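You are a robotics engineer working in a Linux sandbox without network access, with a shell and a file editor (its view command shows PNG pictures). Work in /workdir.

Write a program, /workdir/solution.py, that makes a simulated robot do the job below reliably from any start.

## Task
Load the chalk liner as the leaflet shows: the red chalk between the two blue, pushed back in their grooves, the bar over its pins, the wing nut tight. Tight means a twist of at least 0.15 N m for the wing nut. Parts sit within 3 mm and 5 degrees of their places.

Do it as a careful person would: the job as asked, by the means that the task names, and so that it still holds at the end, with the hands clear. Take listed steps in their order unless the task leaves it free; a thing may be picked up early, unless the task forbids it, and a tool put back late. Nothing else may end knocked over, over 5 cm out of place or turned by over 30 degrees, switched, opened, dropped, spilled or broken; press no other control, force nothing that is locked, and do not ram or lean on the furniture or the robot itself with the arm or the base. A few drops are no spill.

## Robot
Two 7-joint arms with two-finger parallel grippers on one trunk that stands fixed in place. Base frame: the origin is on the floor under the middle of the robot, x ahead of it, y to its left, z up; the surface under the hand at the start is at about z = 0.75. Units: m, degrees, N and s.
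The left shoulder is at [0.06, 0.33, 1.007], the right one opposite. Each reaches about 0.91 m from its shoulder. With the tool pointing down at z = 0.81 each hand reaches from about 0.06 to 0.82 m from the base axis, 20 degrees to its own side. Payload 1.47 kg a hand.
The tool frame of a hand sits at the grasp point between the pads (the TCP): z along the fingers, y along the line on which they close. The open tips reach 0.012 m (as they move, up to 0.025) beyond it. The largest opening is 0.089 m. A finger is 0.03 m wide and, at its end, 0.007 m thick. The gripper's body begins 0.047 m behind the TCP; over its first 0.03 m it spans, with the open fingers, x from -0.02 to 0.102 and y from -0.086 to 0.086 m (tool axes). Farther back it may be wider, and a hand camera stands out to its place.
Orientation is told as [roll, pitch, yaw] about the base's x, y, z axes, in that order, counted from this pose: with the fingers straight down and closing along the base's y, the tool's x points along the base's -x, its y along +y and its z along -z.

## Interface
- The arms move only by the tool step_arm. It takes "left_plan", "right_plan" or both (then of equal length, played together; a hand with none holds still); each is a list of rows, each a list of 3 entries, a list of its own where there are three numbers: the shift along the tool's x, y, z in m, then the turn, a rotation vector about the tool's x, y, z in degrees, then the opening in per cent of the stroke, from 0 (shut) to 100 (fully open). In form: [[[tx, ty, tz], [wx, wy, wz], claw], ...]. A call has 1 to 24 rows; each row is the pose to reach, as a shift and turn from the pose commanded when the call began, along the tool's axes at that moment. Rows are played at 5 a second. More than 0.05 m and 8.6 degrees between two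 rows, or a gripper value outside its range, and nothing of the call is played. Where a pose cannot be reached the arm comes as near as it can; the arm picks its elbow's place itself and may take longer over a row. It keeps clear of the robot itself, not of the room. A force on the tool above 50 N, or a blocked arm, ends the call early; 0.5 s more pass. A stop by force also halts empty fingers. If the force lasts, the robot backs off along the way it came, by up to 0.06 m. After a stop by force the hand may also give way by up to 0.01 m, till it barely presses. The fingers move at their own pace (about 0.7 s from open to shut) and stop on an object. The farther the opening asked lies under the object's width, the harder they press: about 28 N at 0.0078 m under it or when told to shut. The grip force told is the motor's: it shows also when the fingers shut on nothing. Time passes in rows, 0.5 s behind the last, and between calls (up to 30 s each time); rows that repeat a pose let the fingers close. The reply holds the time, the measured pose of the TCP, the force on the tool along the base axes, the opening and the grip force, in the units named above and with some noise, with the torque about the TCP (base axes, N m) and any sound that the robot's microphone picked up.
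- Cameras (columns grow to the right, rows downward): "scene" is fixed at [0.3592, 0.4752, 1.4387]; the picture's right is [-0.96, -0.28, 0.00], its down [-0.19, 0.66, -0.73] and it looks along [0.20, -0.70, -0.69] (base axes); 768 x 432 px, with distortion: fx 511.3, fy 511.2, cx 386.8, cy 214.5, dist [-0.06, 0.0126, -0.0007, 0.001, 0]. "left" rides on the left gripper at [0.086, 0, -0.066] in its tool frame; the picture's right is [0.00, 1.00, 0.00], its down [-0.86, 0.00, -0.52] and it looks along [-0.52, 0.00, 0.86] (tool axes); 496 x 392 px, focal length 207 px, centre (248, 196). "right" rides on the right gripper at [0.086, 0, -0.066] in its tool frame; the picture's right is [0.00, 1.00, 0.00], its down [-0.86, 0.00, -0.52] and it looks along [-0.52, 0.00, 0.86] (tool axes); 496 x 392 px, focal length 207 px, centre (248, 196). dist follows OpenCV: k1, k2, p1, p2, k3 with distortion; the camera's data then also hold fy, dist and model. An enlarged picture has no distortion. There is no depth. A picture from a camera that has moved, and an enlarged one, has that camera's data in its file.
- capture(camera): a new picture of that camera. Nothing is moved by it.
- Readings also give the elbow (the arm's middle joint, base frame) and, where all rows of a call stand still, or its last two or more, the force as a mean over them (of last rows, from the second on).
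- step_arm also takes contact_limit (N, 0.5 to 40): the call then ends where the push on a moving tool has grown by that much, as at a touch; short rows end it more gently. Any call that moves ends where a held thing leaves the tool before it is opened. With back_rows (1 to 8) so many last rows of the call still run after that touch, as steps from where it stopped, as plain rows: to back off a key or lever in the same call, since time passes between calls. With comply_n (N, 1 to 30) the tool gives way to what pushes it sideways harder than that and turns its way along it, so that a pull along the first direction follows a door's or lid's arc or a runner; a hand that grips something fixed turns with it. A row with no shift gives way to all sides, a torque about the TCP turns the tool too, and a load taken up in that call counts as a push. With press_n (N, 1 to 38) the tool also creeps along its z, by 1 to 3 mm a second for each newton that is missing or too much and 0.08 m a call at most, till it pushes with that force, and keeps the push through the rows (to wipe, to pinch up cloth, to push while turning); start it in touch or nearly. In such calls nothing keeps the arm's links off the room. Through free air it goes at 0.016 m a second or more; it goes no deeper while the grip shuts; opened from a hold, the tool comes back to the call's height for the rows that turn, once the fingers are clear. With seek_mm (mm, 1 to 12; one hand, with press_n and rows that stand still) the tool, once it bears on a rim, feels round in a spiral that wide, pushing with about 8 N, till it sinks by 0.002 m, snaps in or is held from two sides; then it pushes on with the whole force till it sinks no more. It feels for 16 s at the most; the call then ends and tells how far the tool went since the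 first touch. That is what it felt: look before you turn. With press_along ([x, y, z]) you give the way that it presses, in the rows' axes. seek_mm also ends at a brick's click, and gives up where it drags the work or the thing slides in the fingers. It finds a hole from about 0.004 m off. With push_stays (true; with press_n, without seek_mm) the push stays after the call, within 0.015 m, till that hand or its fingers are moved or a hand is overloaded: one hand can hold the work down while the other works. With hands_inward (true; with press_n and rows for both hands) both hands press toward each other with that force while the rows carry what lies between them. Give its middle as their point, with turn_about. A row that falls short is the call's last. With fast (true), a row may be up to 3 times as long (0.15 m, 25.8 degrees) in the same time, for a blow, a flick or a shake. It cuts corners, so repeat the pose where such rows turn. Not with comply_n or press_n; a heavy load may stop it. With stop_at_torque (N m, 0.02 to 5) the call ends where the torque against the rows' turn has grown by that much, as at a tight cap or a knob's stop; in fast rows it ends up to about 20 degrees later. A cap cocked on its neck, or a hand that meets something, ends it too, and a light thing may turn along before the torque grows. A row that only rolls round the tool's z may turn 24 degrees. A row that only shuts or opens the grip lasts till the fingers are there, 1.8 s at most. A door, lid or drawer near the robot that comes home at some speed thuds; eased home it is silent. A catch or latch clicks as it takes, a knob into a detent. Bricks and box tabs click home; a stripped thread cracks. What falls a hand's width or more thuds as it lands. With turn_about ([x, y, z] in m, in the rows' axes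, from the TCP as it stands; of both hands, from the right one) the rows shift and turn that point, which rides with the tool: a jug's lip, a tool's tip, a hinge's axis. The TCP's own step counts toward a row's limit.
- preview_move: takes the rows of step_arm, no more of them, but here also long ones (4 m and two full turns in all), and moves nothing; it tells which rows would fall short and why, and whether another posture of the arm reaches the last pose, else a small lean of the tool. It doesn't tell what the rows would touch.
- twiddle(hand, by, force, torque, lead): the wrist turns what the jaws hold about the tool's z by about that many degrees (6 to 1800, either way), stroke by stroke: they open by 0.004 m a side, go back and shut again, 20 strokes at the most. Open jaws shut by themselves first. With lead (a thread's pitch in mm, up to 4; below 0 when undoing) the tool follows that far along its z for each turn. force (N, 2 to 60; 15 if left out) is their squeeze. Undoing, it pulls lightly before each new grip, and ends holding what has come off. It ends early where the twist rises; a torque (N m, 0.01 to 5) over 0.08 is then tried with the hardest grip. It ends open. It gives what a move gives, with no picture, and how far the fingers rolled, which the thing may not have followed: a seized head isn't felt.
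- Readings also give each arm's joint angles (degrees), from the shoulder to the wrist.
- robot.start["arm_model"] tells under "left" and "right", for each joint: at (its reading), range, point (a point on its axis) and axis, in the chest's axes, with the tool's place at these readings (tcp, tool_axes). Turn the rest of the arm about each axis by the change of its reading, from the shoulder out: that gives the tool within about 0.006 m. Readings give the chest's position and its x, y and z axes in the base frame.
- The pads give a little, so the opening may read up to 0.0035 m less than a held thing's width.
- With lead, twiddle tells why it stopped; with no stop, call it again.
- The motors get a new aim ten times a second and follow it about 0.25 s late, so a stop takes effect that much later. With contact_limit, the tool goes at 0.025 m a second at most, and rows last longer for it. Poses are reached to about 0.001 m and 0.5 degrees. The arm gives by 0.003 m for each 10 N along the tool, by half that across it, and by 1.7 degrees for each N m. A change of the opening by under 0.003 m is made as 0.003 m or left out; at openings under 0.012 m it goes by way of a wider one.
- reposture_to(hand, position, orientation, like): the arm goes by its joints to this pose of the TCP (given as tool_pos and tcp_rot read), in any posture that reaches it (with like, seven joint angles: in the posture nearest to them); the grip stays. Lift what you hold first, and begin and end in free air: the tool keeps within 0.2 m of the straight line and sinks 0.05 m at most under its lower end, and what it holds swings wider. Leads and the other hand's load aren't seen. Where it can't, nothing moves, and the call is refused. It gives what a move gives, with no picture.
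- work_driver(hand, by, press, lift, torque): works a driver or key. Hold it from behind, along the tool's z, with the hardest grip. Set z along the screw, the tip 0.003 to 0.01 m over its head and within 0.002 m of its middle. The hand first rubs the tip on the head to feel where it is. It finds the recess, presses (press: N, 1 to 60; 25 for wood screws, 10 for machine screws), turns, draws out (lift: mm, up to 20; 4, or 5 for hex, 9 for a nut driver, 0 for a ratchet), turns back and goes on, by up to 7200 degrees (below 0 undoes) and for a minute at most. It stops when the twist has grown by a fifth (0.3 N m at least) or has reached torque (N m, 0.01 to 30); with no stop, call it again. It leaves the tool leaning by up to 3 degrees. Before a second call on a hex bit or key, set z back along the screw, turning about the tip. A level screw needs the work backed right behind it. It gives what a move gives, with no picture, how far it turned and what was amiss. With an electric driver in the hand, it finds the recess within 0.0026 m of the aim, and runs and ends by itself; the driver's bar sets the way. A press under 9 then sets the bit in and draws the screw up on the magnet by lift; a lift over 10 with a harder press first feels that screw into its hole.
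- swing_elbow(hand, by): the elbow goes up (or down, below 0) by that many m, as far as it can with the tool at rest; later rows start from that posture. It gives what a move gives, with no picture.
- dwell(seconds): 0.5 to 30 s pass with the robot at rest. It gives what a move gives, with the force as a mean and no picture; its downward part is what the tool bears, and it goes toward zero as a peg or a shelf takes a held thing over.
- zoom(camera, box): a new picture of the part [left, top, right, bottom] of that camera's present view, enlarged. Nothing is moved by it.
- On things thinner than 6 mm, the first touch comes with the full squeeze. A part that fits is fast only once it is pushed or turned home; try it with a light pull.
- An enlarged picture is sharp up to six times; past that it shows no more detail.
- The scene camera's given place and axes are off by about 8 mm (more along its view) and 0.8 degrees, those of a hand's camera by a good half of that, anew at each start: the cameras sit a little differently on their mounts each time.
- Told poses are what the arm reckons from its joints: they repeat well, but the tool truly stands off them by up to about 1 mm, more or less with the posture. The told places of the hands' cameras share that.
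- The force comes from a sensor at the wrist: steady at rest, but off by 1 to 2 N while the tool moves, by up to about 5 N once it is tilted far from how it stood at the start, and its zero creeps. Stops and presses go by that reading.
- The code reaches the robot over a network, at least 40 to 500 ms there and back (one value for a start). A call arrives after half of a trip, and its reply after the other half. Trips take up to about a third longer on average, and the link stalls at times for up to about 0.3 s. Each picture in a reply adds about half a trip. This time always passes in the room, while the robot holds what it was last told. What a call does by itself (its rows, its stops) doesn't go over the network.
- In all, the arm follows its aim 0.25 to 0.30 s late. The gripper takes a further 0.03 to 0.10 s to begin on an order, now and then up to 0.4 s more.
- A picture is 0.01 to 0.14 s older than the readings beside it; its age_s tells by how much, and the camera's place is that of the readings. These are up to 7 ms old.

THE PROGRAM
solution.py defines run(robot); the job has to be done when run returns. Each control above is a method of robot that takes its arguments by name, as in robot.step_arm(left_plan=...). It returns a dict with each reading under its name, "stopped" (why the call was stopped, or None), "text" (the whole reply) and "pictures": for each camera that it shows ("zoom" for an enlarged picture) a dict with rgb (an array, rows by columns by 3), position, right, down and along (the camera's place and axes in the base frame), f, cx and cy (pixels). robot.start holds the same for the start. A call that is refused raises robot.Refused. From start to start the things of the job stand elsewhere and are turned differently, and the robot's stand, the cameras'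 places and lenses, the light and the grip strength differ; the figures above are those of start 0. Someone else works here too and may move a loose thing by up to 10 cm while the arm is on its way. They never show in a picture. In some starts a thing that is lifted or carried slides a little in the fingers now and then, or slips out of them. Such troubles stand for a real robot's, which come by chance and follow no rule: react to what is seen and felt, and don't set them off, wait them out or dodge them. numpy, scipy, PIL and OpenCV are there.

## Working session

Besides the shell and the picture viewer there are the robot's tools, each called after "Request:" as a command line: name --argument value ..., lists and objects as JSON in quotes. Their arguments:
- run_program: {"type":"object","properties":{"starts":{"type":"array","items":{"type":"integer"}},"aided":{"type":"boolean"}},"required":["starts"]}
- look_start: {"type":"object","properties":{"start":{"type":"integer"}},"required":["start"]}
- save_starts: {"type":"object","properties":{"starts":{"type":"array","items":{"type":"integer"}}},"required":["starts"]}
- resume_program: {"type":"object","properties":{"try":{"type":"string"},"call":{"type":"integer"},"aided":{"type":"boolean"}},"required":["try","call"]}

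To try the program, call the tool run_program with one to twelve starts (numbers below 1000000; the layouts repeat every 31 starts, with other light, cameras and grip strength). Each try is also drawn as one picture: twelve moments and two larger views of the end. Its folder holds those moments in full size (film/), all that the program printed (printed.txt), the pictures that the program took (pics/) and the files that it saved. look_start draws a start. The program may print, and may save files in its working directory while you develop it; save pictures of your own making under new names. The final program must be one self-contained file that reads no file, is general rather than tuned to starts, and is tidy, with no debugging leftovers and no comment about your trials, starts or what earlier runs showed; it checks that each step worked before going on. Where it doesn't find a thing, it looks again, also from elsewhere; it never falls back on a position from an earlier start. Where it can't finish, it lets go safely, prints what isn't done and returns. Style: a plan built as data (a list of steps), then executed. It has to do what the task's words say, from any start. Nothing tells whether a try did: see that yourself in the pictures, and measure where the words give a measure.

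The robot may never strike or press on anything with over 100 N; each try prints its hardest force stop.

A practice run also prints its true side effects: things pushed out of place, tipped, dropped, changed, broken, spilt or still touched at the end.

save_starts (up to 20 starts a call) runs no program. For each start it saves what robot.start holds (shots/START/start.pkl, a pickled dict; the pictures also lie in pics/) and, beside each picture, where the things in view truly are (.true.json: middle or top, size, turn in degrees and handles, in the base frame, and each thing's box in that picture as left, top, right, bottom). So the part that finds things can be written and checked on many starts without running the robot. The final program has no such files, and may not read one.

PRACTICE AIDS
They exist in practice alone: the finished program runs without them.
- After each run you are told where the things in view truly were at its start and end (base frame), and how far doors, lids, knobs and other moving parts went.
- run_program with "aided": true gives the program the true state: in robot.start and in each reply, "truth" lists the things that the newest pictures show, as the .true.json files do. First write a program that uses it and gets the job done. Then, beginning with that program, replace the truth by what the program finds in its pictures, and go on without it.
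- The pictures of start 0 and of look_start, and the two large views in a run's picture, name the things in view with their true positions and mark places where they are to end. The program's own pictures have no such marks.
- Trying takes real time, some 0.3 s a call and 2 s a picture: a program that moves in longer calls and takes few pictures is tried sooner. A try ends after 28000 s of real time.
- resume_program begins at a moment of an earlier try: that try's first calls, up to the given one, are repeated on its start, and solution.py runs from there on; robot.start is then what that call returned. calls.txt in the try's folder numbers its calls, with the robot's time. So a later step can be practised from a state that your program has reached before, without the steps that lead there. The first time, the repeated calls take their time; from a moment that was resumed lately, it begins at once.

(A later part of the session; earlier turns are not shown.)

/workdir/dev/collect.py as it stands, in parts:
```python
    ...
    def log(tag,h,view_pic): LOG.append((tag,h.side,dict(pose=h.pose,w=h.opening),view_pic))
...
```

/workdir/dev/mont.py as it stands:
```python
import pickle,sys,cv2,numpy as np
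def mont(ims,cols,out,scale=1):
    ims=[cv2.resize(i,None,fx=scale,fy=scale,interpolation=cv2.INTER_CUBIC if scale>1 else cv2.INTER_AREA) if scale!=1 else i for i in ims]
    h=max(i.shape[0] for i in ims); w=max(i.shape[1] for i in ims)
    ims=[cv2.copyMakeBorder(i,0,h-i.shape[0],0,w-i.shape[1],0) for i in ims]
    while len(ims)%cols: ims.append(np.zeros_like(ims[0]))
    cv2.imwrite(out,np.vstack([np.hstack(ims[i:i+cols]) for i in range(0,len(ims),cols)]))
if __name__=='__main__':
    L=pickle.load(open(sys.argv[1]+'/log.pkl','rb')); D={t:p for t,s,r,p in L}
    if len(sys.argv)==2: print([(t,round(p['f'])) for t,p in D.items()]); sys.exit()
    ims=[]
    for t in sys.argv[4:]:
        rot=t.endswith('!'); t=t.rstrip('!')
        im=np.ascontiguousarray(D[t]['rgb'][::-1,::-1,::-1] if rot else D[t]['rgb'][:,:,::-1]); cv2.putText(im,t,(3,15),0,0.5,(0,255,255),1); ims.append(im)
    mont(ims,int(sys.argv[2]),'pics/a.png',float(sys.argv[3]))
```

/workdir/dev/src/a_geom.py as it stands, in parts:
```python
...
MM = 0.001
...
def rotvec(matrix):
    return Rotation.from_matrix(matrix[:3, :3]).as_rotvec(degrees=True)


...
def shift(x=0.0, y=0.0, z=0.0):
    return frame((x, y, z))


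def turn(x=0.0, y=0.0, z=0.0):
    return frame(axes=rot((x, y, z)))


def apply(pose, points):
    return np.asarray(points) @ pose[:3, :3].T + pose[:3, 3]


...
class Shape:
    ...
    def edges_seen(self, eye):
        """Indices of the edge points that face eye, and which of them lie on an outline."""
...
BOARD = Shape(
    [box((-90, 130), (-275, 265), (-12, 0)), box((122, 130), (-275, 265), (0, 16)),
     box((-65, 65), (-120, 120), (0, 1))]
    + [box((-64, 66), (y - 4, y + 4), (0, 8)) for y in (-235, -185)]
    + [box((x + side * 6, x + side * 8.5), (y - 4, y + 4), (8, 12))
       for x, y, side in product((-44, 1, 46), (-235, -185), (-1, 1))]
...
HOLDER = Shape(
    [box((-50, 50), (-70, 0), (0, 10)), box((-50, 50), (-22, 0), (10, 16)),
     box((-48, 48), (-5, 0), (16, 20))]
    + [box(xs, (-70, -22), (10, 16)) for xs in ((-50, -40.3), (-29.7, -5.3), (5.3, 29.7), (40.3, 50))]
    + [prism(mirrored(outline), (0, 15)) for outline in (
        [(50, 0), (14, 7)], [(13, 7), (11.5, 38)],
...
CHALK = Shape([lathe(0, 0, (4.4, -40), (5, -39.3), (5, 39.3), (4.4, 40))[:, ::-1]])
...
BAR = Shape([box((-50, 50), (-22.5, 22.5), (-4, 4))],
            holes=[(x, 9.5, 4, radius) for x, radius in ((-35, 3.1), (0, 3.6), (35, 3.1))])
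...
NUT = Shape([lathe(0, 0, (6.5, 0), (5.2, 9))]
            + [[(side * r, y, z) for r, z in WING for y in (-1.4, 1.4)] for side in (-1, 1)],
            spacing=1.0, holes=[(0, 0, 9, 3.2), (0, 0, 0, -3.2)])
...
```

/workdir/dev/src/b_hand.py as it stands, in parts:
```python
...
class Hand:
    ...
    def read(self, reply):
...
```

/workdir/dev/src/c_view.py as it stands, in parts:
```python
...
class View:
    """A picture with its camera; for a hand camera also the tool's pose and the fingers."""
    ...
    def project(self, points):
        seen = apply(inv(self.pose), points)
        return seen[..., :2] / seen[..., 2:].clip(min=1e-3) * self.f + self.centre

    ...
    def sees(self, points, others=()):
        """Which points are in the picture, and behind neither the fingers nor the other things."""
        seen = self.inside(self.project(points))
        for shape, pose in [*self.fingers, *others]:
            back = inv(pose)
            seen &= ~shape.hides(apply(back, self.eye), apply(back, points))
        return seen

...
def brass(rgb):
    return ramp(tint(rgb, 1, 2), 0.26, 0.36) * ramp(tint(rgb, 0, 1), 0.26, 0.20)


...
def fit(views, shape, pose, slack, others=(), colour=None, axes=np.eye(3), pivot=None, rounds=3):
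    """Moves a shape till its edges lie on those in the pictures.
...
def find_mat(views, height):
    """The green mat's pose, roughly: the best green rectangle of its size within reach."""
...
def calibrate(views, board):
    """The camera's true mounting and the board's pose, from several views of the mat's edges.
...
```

View /workdir/pics/a.png

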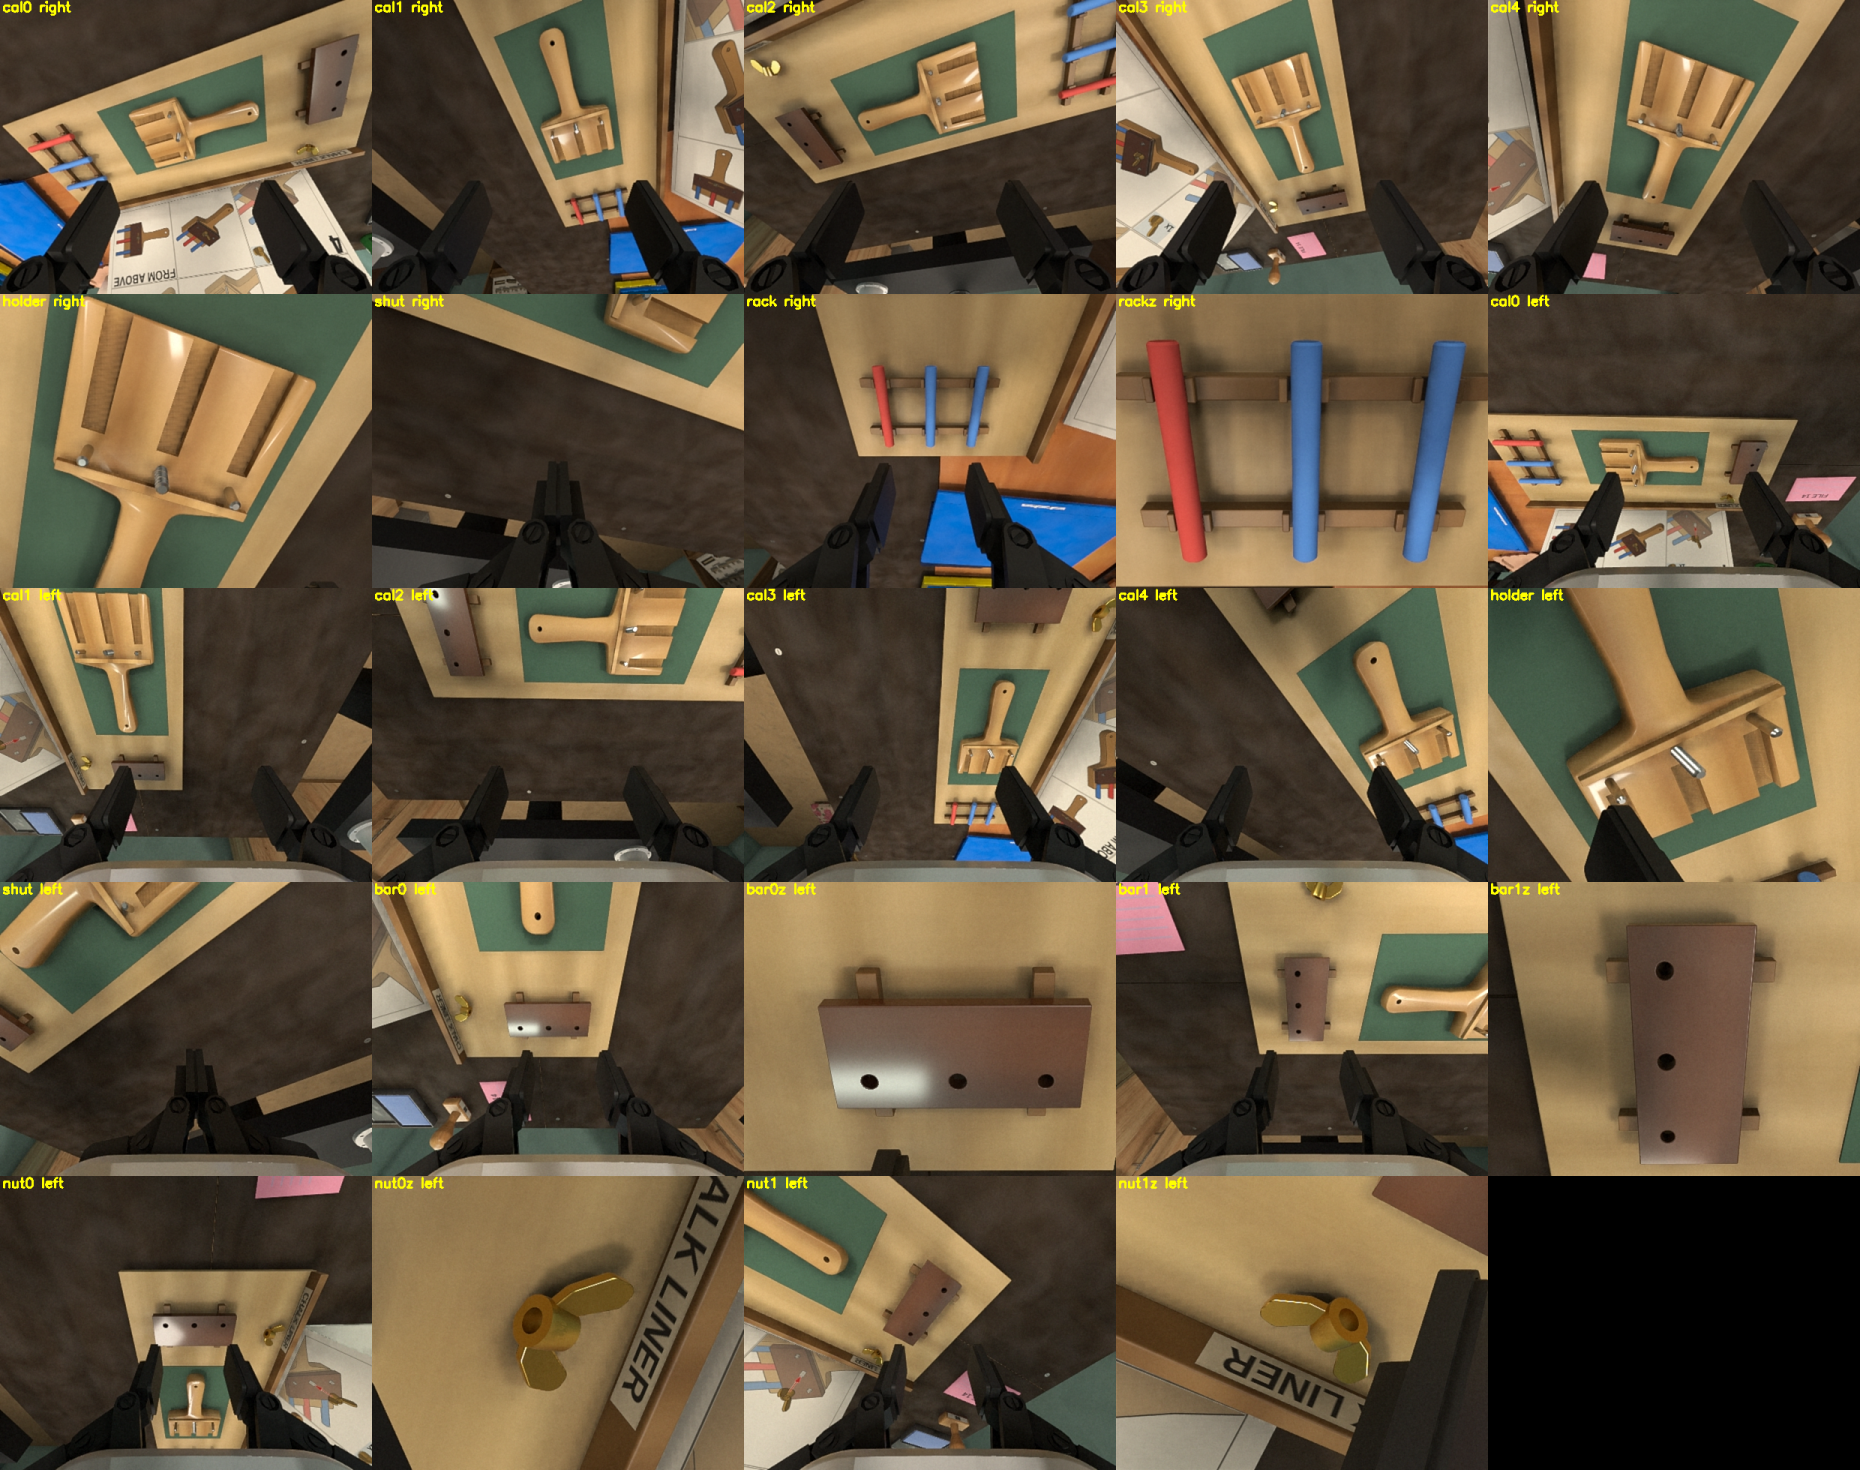

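```bash
cd /workdir; cat > dev/lib.py <<'E'
import glob,pickle,sys,time,cv2,numpy as np
sys.path.insert(0,'/workdir/dev')
from mont import mont
_src=''.join(open(f).read() for f in sorted(glob.glob('/workdir/dev/src/*.py')))
open('/tmp/allsrc.py','w').write(_src)
exec(compile(_src,'/tmp/allsrc.py','exec'))
np.set_printoptions(precision=4,suppress=True,linewidth=160)
def overlay(view,items,scale=1,text='',fingers=False):
    im=np.ascontiguousarray(view.rgb[:,:,::-1].astype(np.uint8))
    if scale!=1: im=cv2.resize(im,None,fx=scale,fy=scale,interpolation=cv2.INTER_CUBIC)
    cols=[(0,255,255),(255,0,255),(0,255,0),(255,255,0),(255,255,255),(0,0,255)]
    for k,(shape,pose) in enumerate(items):
        idx,_=shape.edges_seen(apply(inv(pose),view.eye)); pts=apply(pose,shape.at[idx])
        if not fingers: pts=pts[view.sees(pts)]
        for u,v in (view.project(pts)+0.5)*scale-0.5:
            if abs(u)<5000 and abs(v)<5000: cv2.circle(im,(int(round(u*16)),int(round(v*16))),12,cols[k%6],-1,cv2.LINE_AA,4)
    cv2.putText(im,text,(3,15),0,0.5,(0,255,255),1)
    return im
def p6(pose): return np.r_[pose[:3,3]*1000,rotvec(pose)].round(2)
E
python3 - <<'E'
import sys; sys.path.insert(0,'dev')
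from lib import *
for s in (0,14,21):
    L,T,b=pickle.load(open(f'runs/014_start{s}/log.pkl','rb'))
    M={}
    for side in ('right','left'):
        vs=[View(p,None,r['w']) for t,sd,r,p in L if sd==side and t.startswith('cal')]
        t0=time.time()
        m=find_mat(vs[:2],0.763)
        mount,board,err=calibrate(vs,m.pose)
        print(s,side,p6(m.pose),'mount',p6(mount),'board',p6(board),round(err,3),round(time.time()-t0,1))
        for n in (3,4):
            vs=[View(p,None,r['w']) for t,sd,r,p in L if sd==side and t.startswith('cal')]
            mount2,board2,err=calibrate(vs[:n],m.pose);print('    ',n,p6(mount2),p6(board2),round(err,3))
        M[side]=mount,board
    pickle.dump(M,open(f'runs/014_start{s}/cal.pkl','wb'))
E
```

```text
Traceback (most recent call last):
  File "<stdin>", line 10, in <module>
  File "/tmp/allsrc.py", line 595, in calibrate
    own = fit([view], MAT, board, (20, 20, 12, 1.5, 1.5, 5), colour=green, rounds=4)
  File "/tmp/allsrc.py", line 523, in fit
    results = [settle(edges, effect, trial, total, width) for trial in trials[np.argsort(-merit)[:4]]]
               ~~~~~~^^^^^^^^^^^^^^^^^^^^^^^^^^^^^^^^^^^^
  File "/tmp/allsrc.py", line 540, in settle
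    return float(agreement(edges, effect @ step, max(width, 0.25 * MM)).max(axis=2).mean()), step
                 ~~~~~~~~~~~~~~~~~~~~~~~~~~~~~~~~~~~~~~~~~~~~~~~~~~~~~~~~~~^^^^^^^^
numpy.exceptions.AxisError: axis 2 is out of bounds for array of dimension 2
```

```bash
cd /workdir; sed -i 's/max(width, 0.25 \* MM)).max(axis=2)/max(width, 0.25 * MM)).max(axis=1)/' dev/src/c_view.py; cat > dev/t_cal.py <<'E'
import sys; sys.path.insert(0,'dev')
from lib import *
for s in (0,14,21):
    L,T,b=pickle.load(open(f'runs/014_start{s}/log.pkl','rb'))
    M={}
    for side in ('right','left'):
        vs=[View(p,None,r['w']) for t,sd,r,p in L if sd==side and t.startswith('cal')]
        t0=time.time()
        m=find_mat(vs[:2],0.763)
        mount,board,err=calibrate(vs,m.pose)
        print(s,side,p6(m.pose),'mount',p6(mount),'board',p6(board),round(err,3),round(time.time()-t0,1))
        for n in (3,4):
            vs=[View(p,None,r['w']) for t,sd,r,p in L if sd==side and t.startswith('cal')]
            mount2,board2,err=calibrate(vs[:n],m.pose);print('    ',n,p6(mount2),p6(board2),round(err,3))
        M[side]=mount,board
    pickle.dump(M,open(f'runs/014_start{s}/cal.pkl','wb'))
E
python3 dev/t_cal.py
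```

```text
0 right [576. -72. 762.   0.   0.   0.] mount [-1.19  0.33  2.83  0.22 -0.1  -0.05] board [574.33 -75.14 762.     0.     0.    -0.22] 0.08 0.3
     3 [-1.6   0.15  2.85  0.17 -0.05  0.06] [574.29 -75.24 762.     0.     0.    -0.29] 0.078
     4 [-1.39  0.43  2.87  0.24 -0.08  0.02] [574.32 -75.16 762.     0.     0.    -0.27] 0.084
0 left [572. -72. 762.   0.   0.   0.] mount [-3.97 -0.54  9.1  -0.21  0.16 -0.52] board [575.79 -74.66 762.     0.     0.     0.4 ] 0.145 0.3
     3 [-5.15  0.38  9.32  0.    0.19  0.18] [575.96 -74.86 762.     0.     0.    -0.21] 0.121
     4 [-4.03  0.22  9.24 -0.03 -0.04  0.29] [575.87 -74.94 762.     0.     0.    -0.41] 0.134
14 right [ 724. -120.  762.    0.    0.    0.] mount [ 0.46  2.3  11.65 -0.01 -0.22  0.36] board [ 724.23 -125.08  762.      0.      0.     -0.39] 0.079 0.3
     3 [-0.49  1.93 11.52 -0.09  0.08  0.09] [ 724.3  -124.98  762.      0.      0.     -0.02] 0.054
     4 [-0.49  2.26 11.52 -0.03  0.04  0.15] [ 724.25 -124.97  762.      0.      0.     -0.09] 0.072
14 left [ 720. -116.  762.    0.    0.    0.] mount [-5.59  0.56 -3.81  0.2  -0.24  0.16] board [ 724.66 -124.8   762.      0.      0.     -0.15] 0.106 0.3
     3 [-5.7   0.26 -4.09  0.13 -0.13 -0.01] [ 724.74 -124.44  762.      0.      0.      0.05] 0.081
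     4 [-5.7   0.44 -4.    0.18 -0.18  0.04] [ 724.79 -124.53  762.      0.      0.     -0.  ] 0.099
21 right [ 724. -124.  762.    0.    0.    0.] mount [-2.62 -0.23 -0.63 -0.58  0.15  0.6 ] board [ 724.96 -125.23  762.      0.      0.     -0.35] 0.076 0.3
     3 [-3.03 -0.1  -0.64 -0.56  0.31  0.29] [ 725.   -125.08  762.      0.      0.      0.  ] 0.063
     4 [-2.61 -0.21 -0.75 -0.59  0.24  0.24] [ 725.03 -125.08  762.      0.      0.      0.01] 0.076
21 left [ 732. -128.  762.    0.    0.    0.] mount [ 2.49 -0.88  7.94  0.44 -0.05  0.72] board [ 724.02 -125.32  762.      0.      0.     -0.68] 0.087 0.3
     3 [ 1.51 -0.73  8.06  0.49  0.32  0.08] [ 724.78 -124.02  762.      0.      0.      0.05] 0.086
     4 [ 1.81 -0.77  8.09  0.47  0.18  0.29] [ 724.57 -124.44  762.      0.      0.     -0.2 ] 0.094
```

```bash
cd /workdir; rm -f pics/a.png; cat > dev/t_ov.py <<'E'
import sys; sys.path.insert(0,'dev')
from lib import *
ims=[]
s=14
L,T,b=pickle.load(open(f'runs/014_start{s}/log.pkl','rb')); M=pickle.load(open(f'runs/014_start{s}/cal.pkl','rb'))
V={(t,sd):View(p,M[sd][0],r['w']) for t,sd,r,p in L if p is not None}
for sd in ('right','left'):
    board=M[sd][1]
    v=V['holder',sd]
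    t0=time.time();f=fit([v],HOLDER,board@shift(z=0.001),(5,5,1,0.5,0.5,4)); print(sd,p6(inv(board)@f.pose),f.score,f.count,time.time()-t0)
    ims.append(overlay(v,[(HOLDER,f.pose)],2))
v=V['rackz','right']; board=M['right'][1]
items=[(BOARD,board)]
for x,c in ((-44,red),(1,blue),(46,blue)):
    f=fit([v],CHALK,board@shift(x*MM,-0.21,0.013)@turn(z=90),(3,3,1,0,3,3),colour=c); print(p6(inv(board)@f.pose),f.score); items.append((CHALK,f.pose))
ims.append(overlay(v,items,2))
v=V['bar0z','left']; board=M['left'][1]
f=fit([v],BAR,board@shift(-0.005,0.195,0.012),(3,3,1,1,1,3)); print(p6(inv(board)@f.pose),f.score)
ims.append(overlay(v,[(BOARD,board),(BAR,f.pose)],2))
mont(ims,2,'pics/a.png')
E
python3 dev/t_ov.py
```

```text
right [ 0.12 -0.23  0.97 -0.63  0.03 -0.  ] 0.6433503084242705 707 0.07811093330383301
left [ 0.14 -0.22  1.68  0.55 -0.14  0.15] 0.5837042495330607 657 0.0634613037109375
[ -42.83 -210.     13.38   -0.1    -0.1    90.06] 0.7970464680434612
[   2.37 -210.02   13.31    0.06    0.06   89.98] 0.8451718946888193
[  47.53 -210.02   13.27    0.16    0.16   89.93] 0.834846883630328
[ -5.53 195.51  11.58  -0.16   0.09   0.1 ] 0.7793711879790065
```

View /workdir/pics/a.png

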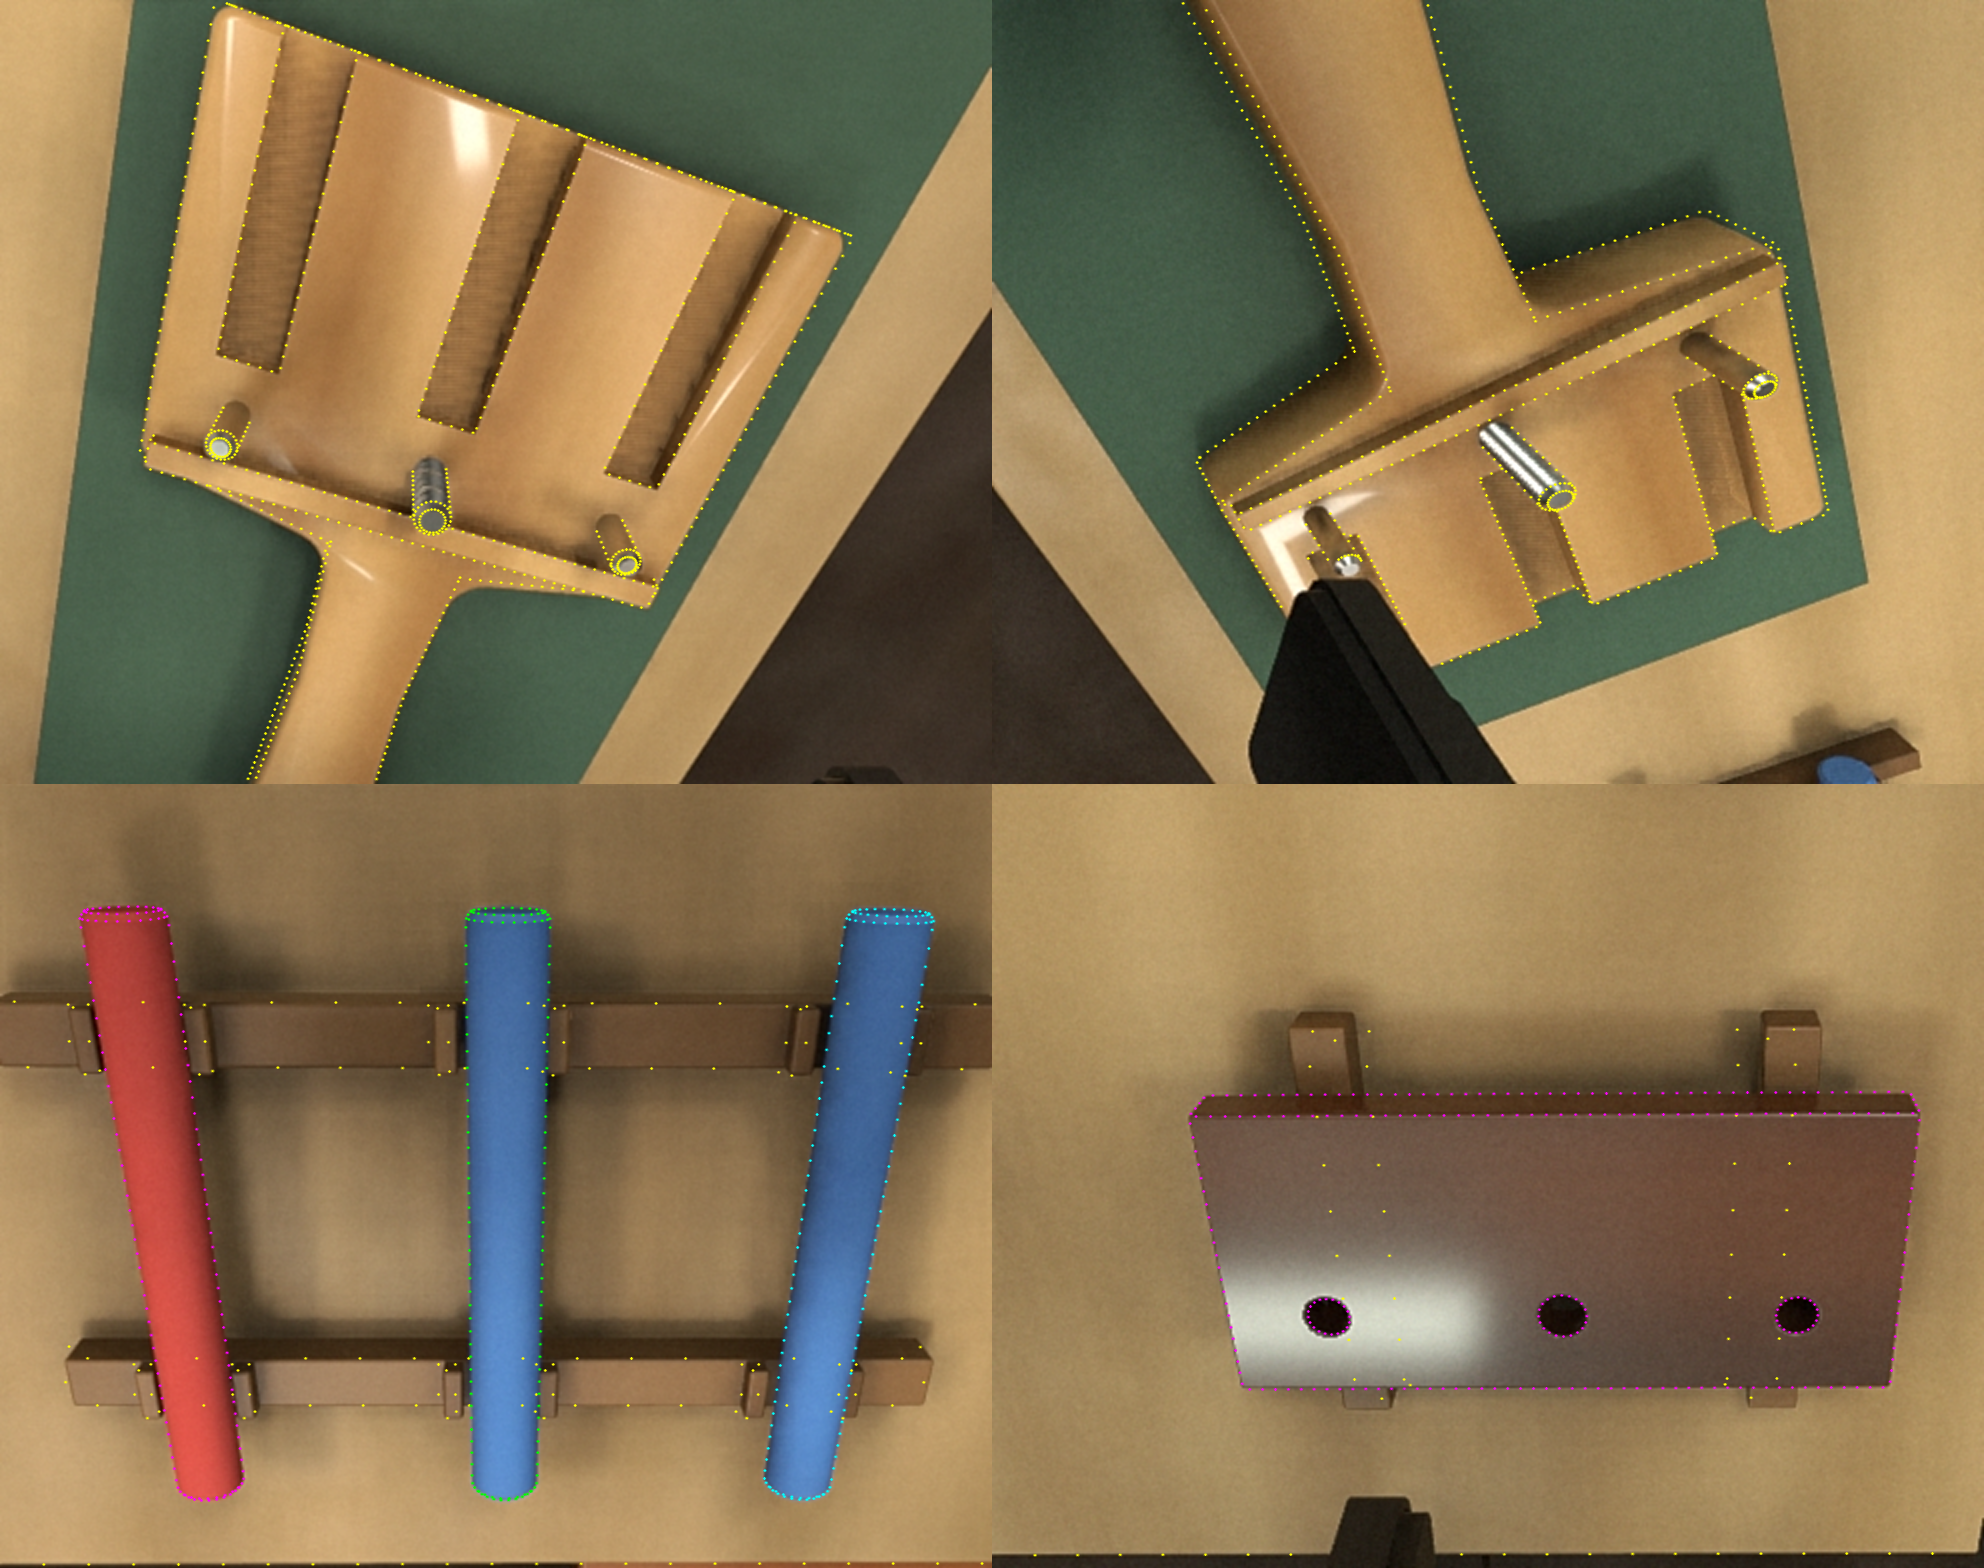

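```bash
cd /workdir; rm -f pics/a.png; cat > dev/t_nut.py <<'E'
import sys; sys.path.insert(0,'dev')
from lib import *
ims=[]
for s in (0,14,21):
    L,T,b=pickle.load(open(f'runs/014_start{s}/log.pkl','rb')); M=pickle.load(open(f'runs/014_start{s}/cal.pkl','rb'))
    V={(t,sd):View(p,M[sd][0],r['w']) for t,sd,r,p in L if p is not None}
    c=np.array([t for t in T if t['name']=='wing nut'][0]['centre'])
    vs=[V['nut0z','left'],V['nut1z','left']]
    res=[];t0=time.time()
    for rest,yaws in ((shift(z=0),range(0,180,30)),(shift(z=0.006)@turn(y=90)@shift(z=-0.0087)@turn(z=90),range(0,360,30))):
        for yaw in yaws:
            f=fit(vs,NUT,shift(c[0],c[1],0.762)@turn(z=yaw)@rest,(4,4,1.5,12,12,18),colour=brass,rounds=4); res.append(f)
    res.sort(key=lambda f:-f.score); print(s,time.time()-t0,[round(f.score,2) for f in res]); f=res[0]
    print(f.pose[:3,3]*1000,'axis',f.pose[:3,2],'wing',f.pose[:3,0],'low',apply(f.pose,np.vstack(NUT.corners))[:,2].min())
    for v in vs: ims.append(overlay(v,[(NUT,f.pose)],1.3))
    ims.append(cv2.resize(cv2.cvtColor((brass(vs[0].rgb)*255).astype(np.uint8),cv2.COLOR_GRAY2BGR),None,fx=1.3,fy=1.3))
mont(ims,3,'pics/a.png')
import json
for s in range(31):
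    T={}
    for cam in ('left','right','scene'):
        for t in json.load(open(f'shots/{s}/pics/000_{cam}.true.json'))['things']: T[t['name']]=t
    b=T['clamp bar']['centre'] if 'clamp bar' in T else None; n=T.get('wing nut')
    m=np.array(b[:2])+[0.005,-0.195]
    print(s,m,'nut',((np.array(n['centre'][:2])-m)*1000).round(),n['centre'][2],n['yaw'],n['tilt'],'dL %.3f'%norm(np.array(n['centre'][:2])-[0.06,0.33]), 'leaf',(T['liner leaflet']['size'],T['liner leaflet']['foot_top_z'],((np.array(T['liner leaflet']['centre'][:2])-m)*1000).round(),T['liner leaflet']['yaw']) if 'liner leaflet' in T else '')
E
python3 dev/t_nut.py
```

```text
0 1.2066199779510498 [0.48, 0.48, 0.48, 0.25, 0.22, 0.19, 0.19, 0.18, 0.17, 0.17, 0.16, 0.15, 0.15, 0.14, 0.13, 0.12, 0.11, 0.1]
[665.9504 121.3486 760.1416] axis [-0.0018 -0.0137  0.9999] wing [-0.0131  0.9998  0.0137] low 0.7600523489133993
14 1.0626416206359863 [0.69, 0.69, 0.24, 0.23, 0.22, 0.22, 0.2, 0.2, 0.2, 0.2, 0.2, 0.19, 0.19, 0.18, 0.17, 0.17, 0.16, 0.15]
[817.1024  60.8865 768.0216] axis [ 0.9454 -0.3252 -0.0203] wing [0.3254 0.9456 0.0036] low 0.7615229506087241
21 0.9429080486297607 [0.68, 0.68, 0.67, 0.37, 0.32, 0.31, 0.31, 0.28, 0.27, 0.22, 0.19, 0.18, 0.18, 0.17, 0.16, 0.16, 0.14, 0.14]
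[813.9365  69.9528 762.6705] axis [ 0.0014 -0.0083  1.    ] wing [-0.0027  1.      0.0083] low 0.7626160617318886
0 [ 0.575 -0.075] nut [ 90. 195.] 0.771 -90.0 0 dL 0.640 leaf 
1 [ 0.625 -0.025] nut [ 76. 196.] 0.768 28.0 90 dL 0.660 leaf 
2 [ 0.675 -0.025] nut [ 90. 195.] 0.771 -90.0 0 dL 0.723 leaf 
3 [0.625 0.025] nut [ 90. 195.] 0.771 -90.0 0 dL 0.664 leaf 
4 [0.575 0.075] nut [106. 188.] 0.768 -81.0 90 dL 0.625 leaf 
5 [ 0.675 -0.125] nut [ 90. 195.] 0.771 -90.0 0 dL 0.751 leaf 
6 [ 0.575 -0.025] nut [106. 197.] 0.768 -56.0 90 dL 0.641 leaf 
7 [ 0.575 -0.025] nut [ 90. 195.] 0.771 -90.0 0 dL 0.626 leaf 
8 [ 0.625 -0.125] nut [ 90. 195.] 0.771 -90.0 0 dL 0.705 leaf 
9 [ 0.575 -0.075] nut [108. 212.] 0.768 -136.0 90 dL 0.652 leaf 
10 [ 0.625 -0.075] nut [ 90. 195.] 0.771 -90.0 0 dL 0.688 leaf 
11 [ 0.675 -0.125] nut [ 90. 195.] 0.771 -90.0 0 dL 0.751 leaf 
12 [ 0.675 -0.025] nut [ 90. 195.] 0.771 -90.0 0 dL 0.723 leaf 
13 [0.675 0.025] nut [ 90. 195.] 0.771 -90.0 0 dL 0.714 leaf 
14 [ 0.725 -0.125] nut [100. 183.] 0.768 71.0 90 dL 0.812 leaf 
15 [0.675 0.025] nut [ 90. 195.] 0.771 -90.0 0 dL 0.714 leaf 
16 [0.625 0.025] nut [107. 190.] 0.768 -109.0 90 dL 0.682 leaf 
17 [ 0.625 -0.025] nut [ 90. 210.] 0.768 97.0 90 dL 0.671 leaf 
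18 [ 0.625 -0.075] nut [ 75. 214.] 0.768 -72.0 90 dL 0.668 leaf ([0.42, 0.193, 0.265], [0.75, 1.015], array([243.,  -3.]), -89.0)
19 [ 0.625 -0.025] nut [ 90. 195.] 0.771 -90.0 0 dL 0.674 leaf 
20 [0.625 0.075] nut [ 90. 195.] 0.771 -90.0 0 dL 0.658 leaf 
21 [ 0.725 -0.125] nut [ 90. 195.] 0.771 -90.0 0 dL 0.799 leaf 
22 [0.625 0.075] nut [ 93. 177.] 0.768 -170.0 90 dL 0.663 leaf 
23 [ 0.675 -0.025] nut [ 90. 195.] 0.771 -90.0 0 dL 0.723 leaf 
24 [ 0.675 -0.075] nut [ 90. 195.] 0.771 -90.0 0 dL 0.736 leaf 
25 [0.575 0.075] nut [ 90. 195.] 0.771 -90.0 0 dL 0.608 leaf 
26 [ 0.675 -0.025] nut [ 90. 195.] 0.771 -90.0 0 dL 0.723 leaf 
27 [ 0.575 -0.025] nut [ 83. 202.] 0.768 -70.0 90 dL 0.617 leaf 
28 [ 0.675 -0.125] nut [ 84. 205.] 0.768 -36.0 90 dL 0.742 leaf 
29 [ 0.625 -0.075] nut [ 90. 195.] 0.771 -90.0 0 dL 0.688 leaf 
30 [0.625 0.075] nut [ 90. 195.] 0.771 -90.0 0 dL 0.658 leaf 
```

View /workdir/pics/a.png

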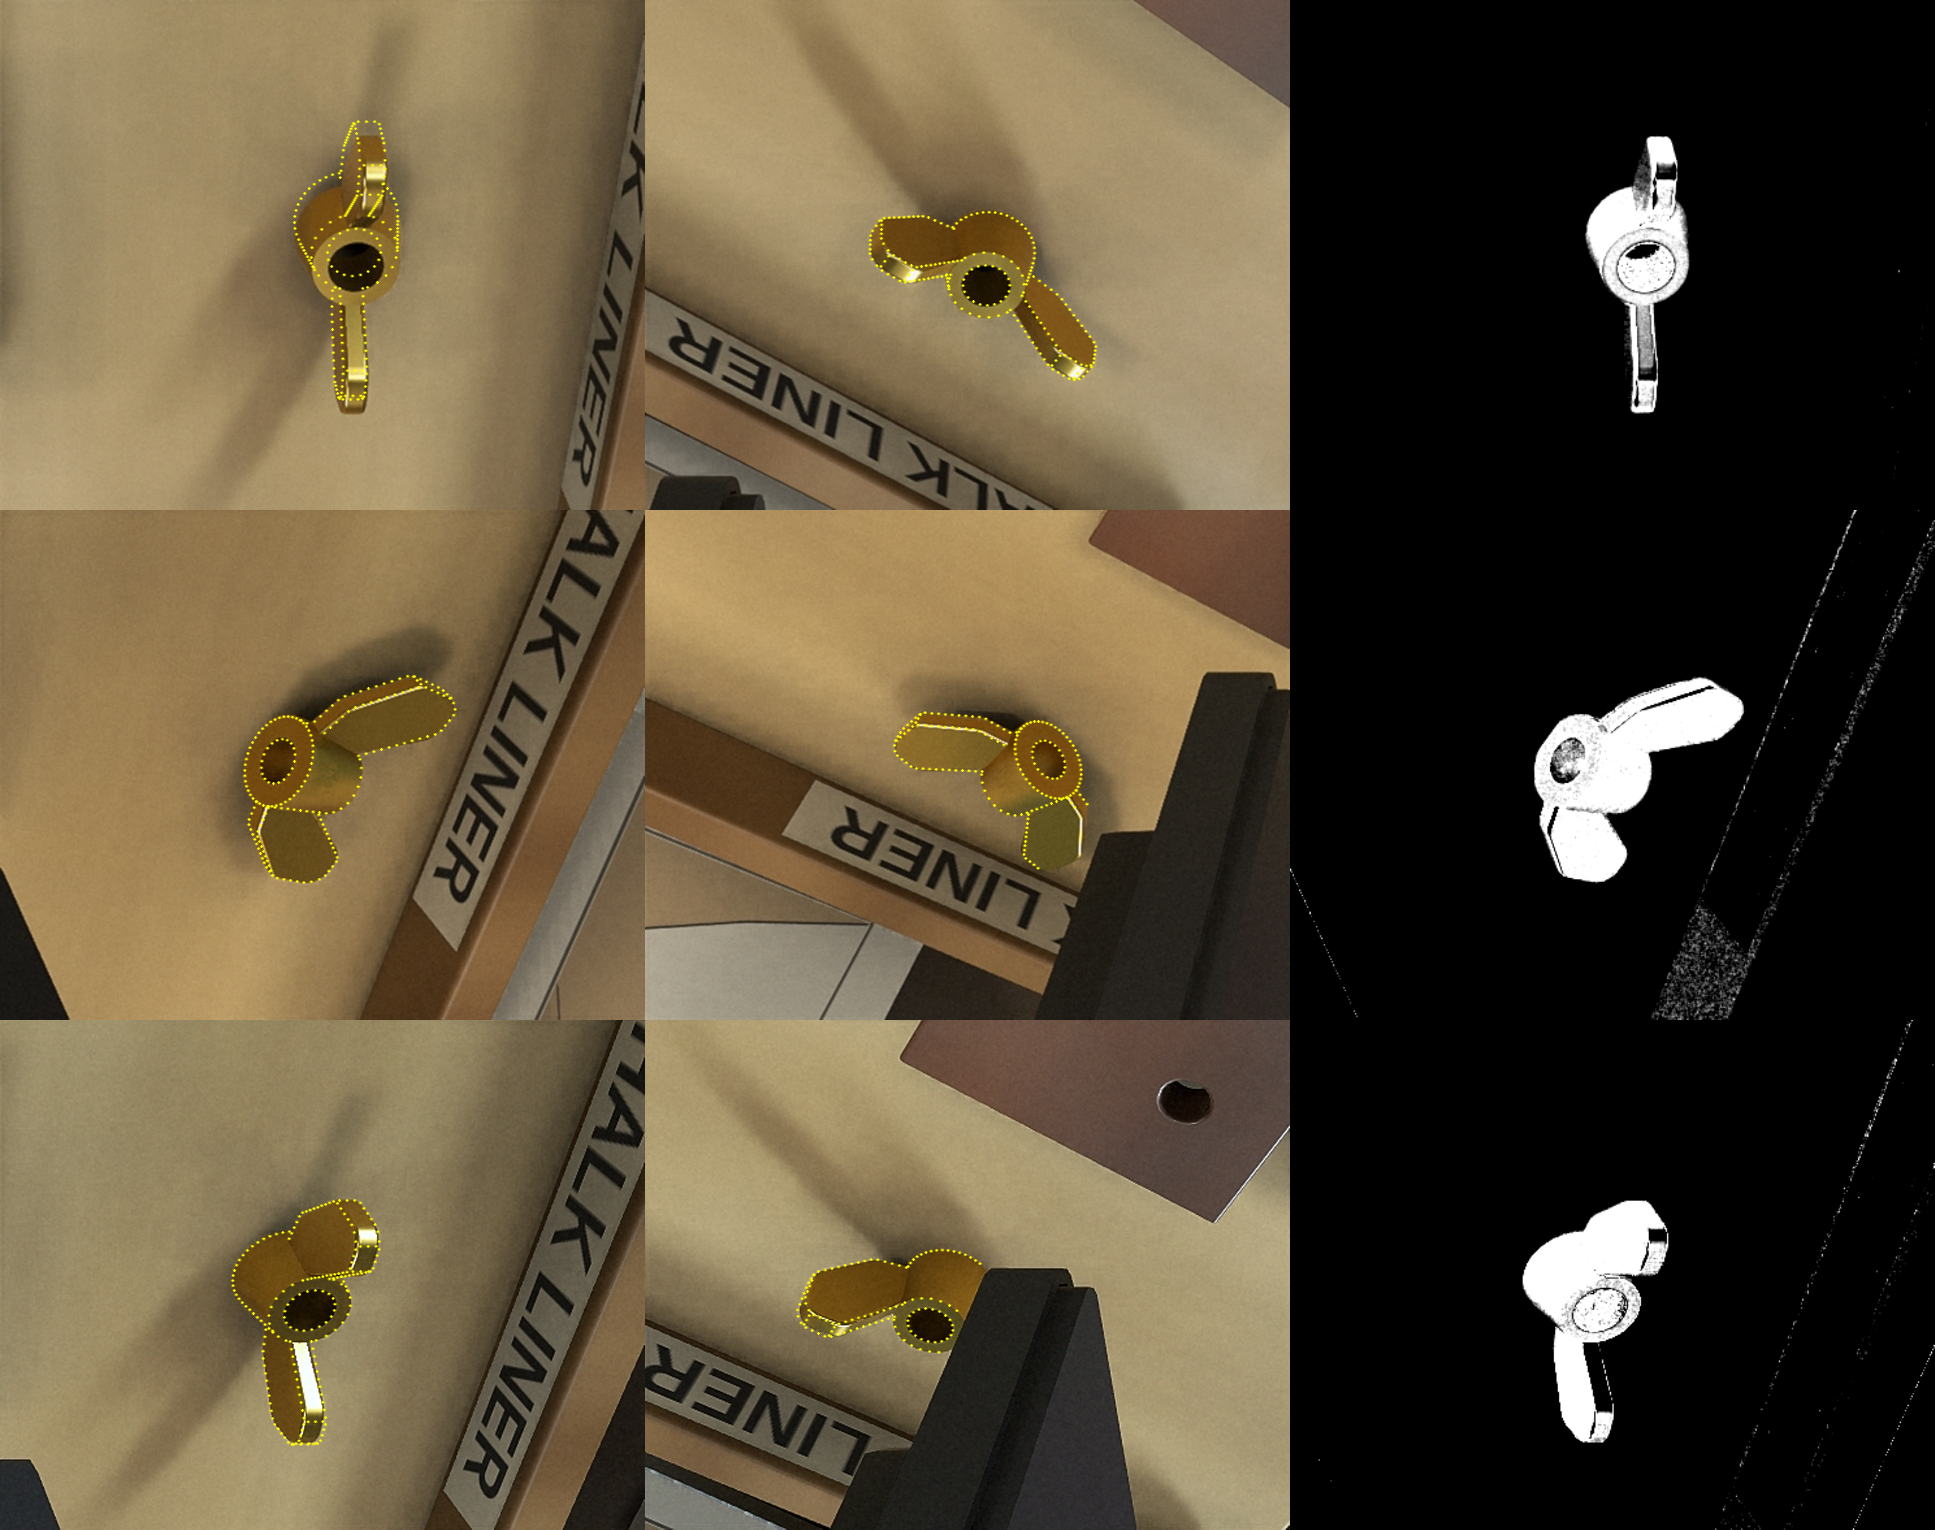

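```bash
cd /workdir; cat > dev/t_nut2.py <<'E'
import sys; sys.path.insert(0,'dev')
from lib import *
for s in (0,21,14):
    L,T,b=pickle.load(open(f'runs/014_start{s}/log.pkl','rb'))
    c=np.array([t for t in T if t['name']=='wing nut'][0]['centre']); cb=np.array([t for t in T if t['name']=='clamp bar'][0]['centre'])
    touch={sd:r['pose'][2,3]-0.0242 for t,sd,r,p in L if t=='touch'}
    for n in (4,5):
        vs=[View(p,None,r['w']) for t,sd,r,p in L if sd=='left' and t.startswith('cal')]
        m=find_mat(vs[:2],touch['left']+0.013); mount,board,err=calibrate(vs[:n],m.pose)
        V={(t,sd):View(p,mount,r['w']) for t,sd,r,p in L if p is not None and sd=='left'}
        print(s,n,'mount',p6(mount),'touch',touch['left'])
        if s!=14:
          for k in ('nut0z','nut1z'):
            for sz in (0.01,3):
                f=fit([V[k,'left']],NUT,shift(c[0],c[1],board[2,3])@turn(z=90),(3,3,sz,1,1,5),colour=brass,rounds=4); print('   ',k,sz,((f.pose[:3,3]-[c[0],c[1],board[2,3]])*1000).round(2),round(f.score,2))
        for k in ('bar0z','bar1z'):
            for sz in (0.01,3):
                f=fit([V[k,'left']],BAR,shift(cb[0],cb[1],board[2,3]+0.012),(3,3,sz,1,1,3),rounds=4); print('   ',k,sz,((f.pose[:3,3]-[cb[0],cb[1],board[2,3]+0.012])*1000).round(2),rotvec(f.pose).round(2),round(f.score,2))
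E
python3 dev/t_nut2.py
```

```text
0 4 mount [-4.02  0.53  8.73 -0.03 -0.05  0.29] touch 0.7506
    nut0z 0.01 [ 0.48 -0.36  0.  ] 0.61
    nut0z 3 [0.25 0.5  1.79] 0.61
    nut1z 0.01 [0.46 0.02 0.  ] 0.7
    nut1z 3 [ 0.37 -0.03  0.18] 0.7
    bar0z 0.01 [0.44 0.18 0.  ] [-0.38 -0.04 -0.26] 0.78
    bar0z 3 [0.44 0.16 0.06] [-0.41 -0.   -0.24] 0.79
    bar1z 0.01 [ 0.47  0.01 -0.  ] [-0.18 -0.31 -0.42] 0.72
    bar1z 3 [-0.11  0.15 -1.35] [-0.1   0.39 -0.4 ] 0.73
0 5 mount [-3.97 -0.23  8.59 -0.21  0.16 -0.52] touch 0.7506
    nut0z 0.01 [0.95 0.29 0.  ] 0.61
    nut0z 3 [0.73 1.08 1.66] 0.61
    nut1z 0.01 [-0.01  0.57  0.  ] 0.7
    nut1z 3 [-0.07  0.53  0.12] 0.7
    bar0z 0.01 [-0.05  0.21  0.  ] [-0.19 -0.23  0.56] 0.78
    bar0z 3 [-0.05  0.15  0.13] [-0.27 -0.18  0.59] 0.79
    bar1z 0.01 [ 0.78 -0.22 -0.  ] [-0.05 -0.22  0.37] 0.72
    bar1z 3 [ 0.18 -0.08 -1.43] [0.01 0.53 0.41] 0.73
21 4 mount [ 1.81 -0.93  8.35  0.47  0.18  0.29] touch 0.7497
    nut0z 0.01 [-0.57  0.33  0.  ] 0.67
    nut0z 3 [-0.51  0.25 -0.11] 0.67
    nut1z 0.01 [-0.13  0.7   0.  ] 0.71
    nut1z 3 [-0.61  0.66  0.49] 0.71
    bar0z 0.01 [-0.19  1.12 -0.  ] [-0.8   0.25  0.04] 0.75
    bar0z 3 [-0.23  1.4  -0.56] [-0.52  0.16 -0.01] 0.78
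    bar1z 0.01 [-0.5  0.7 -0. ] [-0.19 -0.47 -0.19] 0.74
    bar1z 3 [-0.8   0.86 -1.26] [ 0.16  0.56 -0.04] 0.75
21 5 mount [ 2.49 -1.03  8.2   0.44 -0.06  0.72] touch 0.7497
    nut0z 0.01 [-0.71 -0.47  0.  ] 0.67
    nut0z 3 [-0.74 -0.42  0.07] 0.67
    nut1z 0.01 [-0.34 -0.15  0.  ] 0.71
    nut1z 3 [-0.82 -0.19  0.5 ] 0.71
    bar0z 0.01 [-0.23  0.92 -0.  ] [-0.68  0.2  -0.49] 0.76
    bar0z 3 [-0.25  1.14 -0.45] [-0.5   0.18 -0.5 ] 0.78
    bar1z 0.01 [-0.41  0.52 -0.  ] [-0.16 -0.36 -0.67] 0.75
    bar1z 3 [-0.69  0.67 -1.13] [ 0.13  0.57 -0.52] 0.75
14 4 mount [-5.7   0.64 -4.35  0.18 -0.18  0.04] touch 0.7504
    bar0z 0.01 [-0.43  0.49 -0.  ] [-0.28  0.17  0.15] 0.77
    bar0z 3 [-0.45  0.65 -0.32] [-0.1   0.05  0.08] 0.78
    bar1z 0.01 [-0.82  0.28  0.  ] [-0.15 -0.35 -0.01] 0.72
    bar1z 3 [-0.79  0.27  0.1 ] [-0.16 -0.42 -0.02] 0.73
14 5 mount [-5.59  0.76 -4.15  0.2  -0.24  0.17] touch 0.7504
    bar0z 0.01 [-0.35  0.51 -0.  ] [-0.37  0.23  0.04] 0.76
    bar0z 3 [-0.37  0.75 -0.46] [-0.13  0.07 -0.05] 0.78
    bar1z 0.01 [-0.92  0.3  -0.  ] [-0.17 -0.46 -0.16] 0.72
    bar1z 3 [-0.93  0.3  -0.03] [-0.17 -0.44 -0.16] 0.73
```

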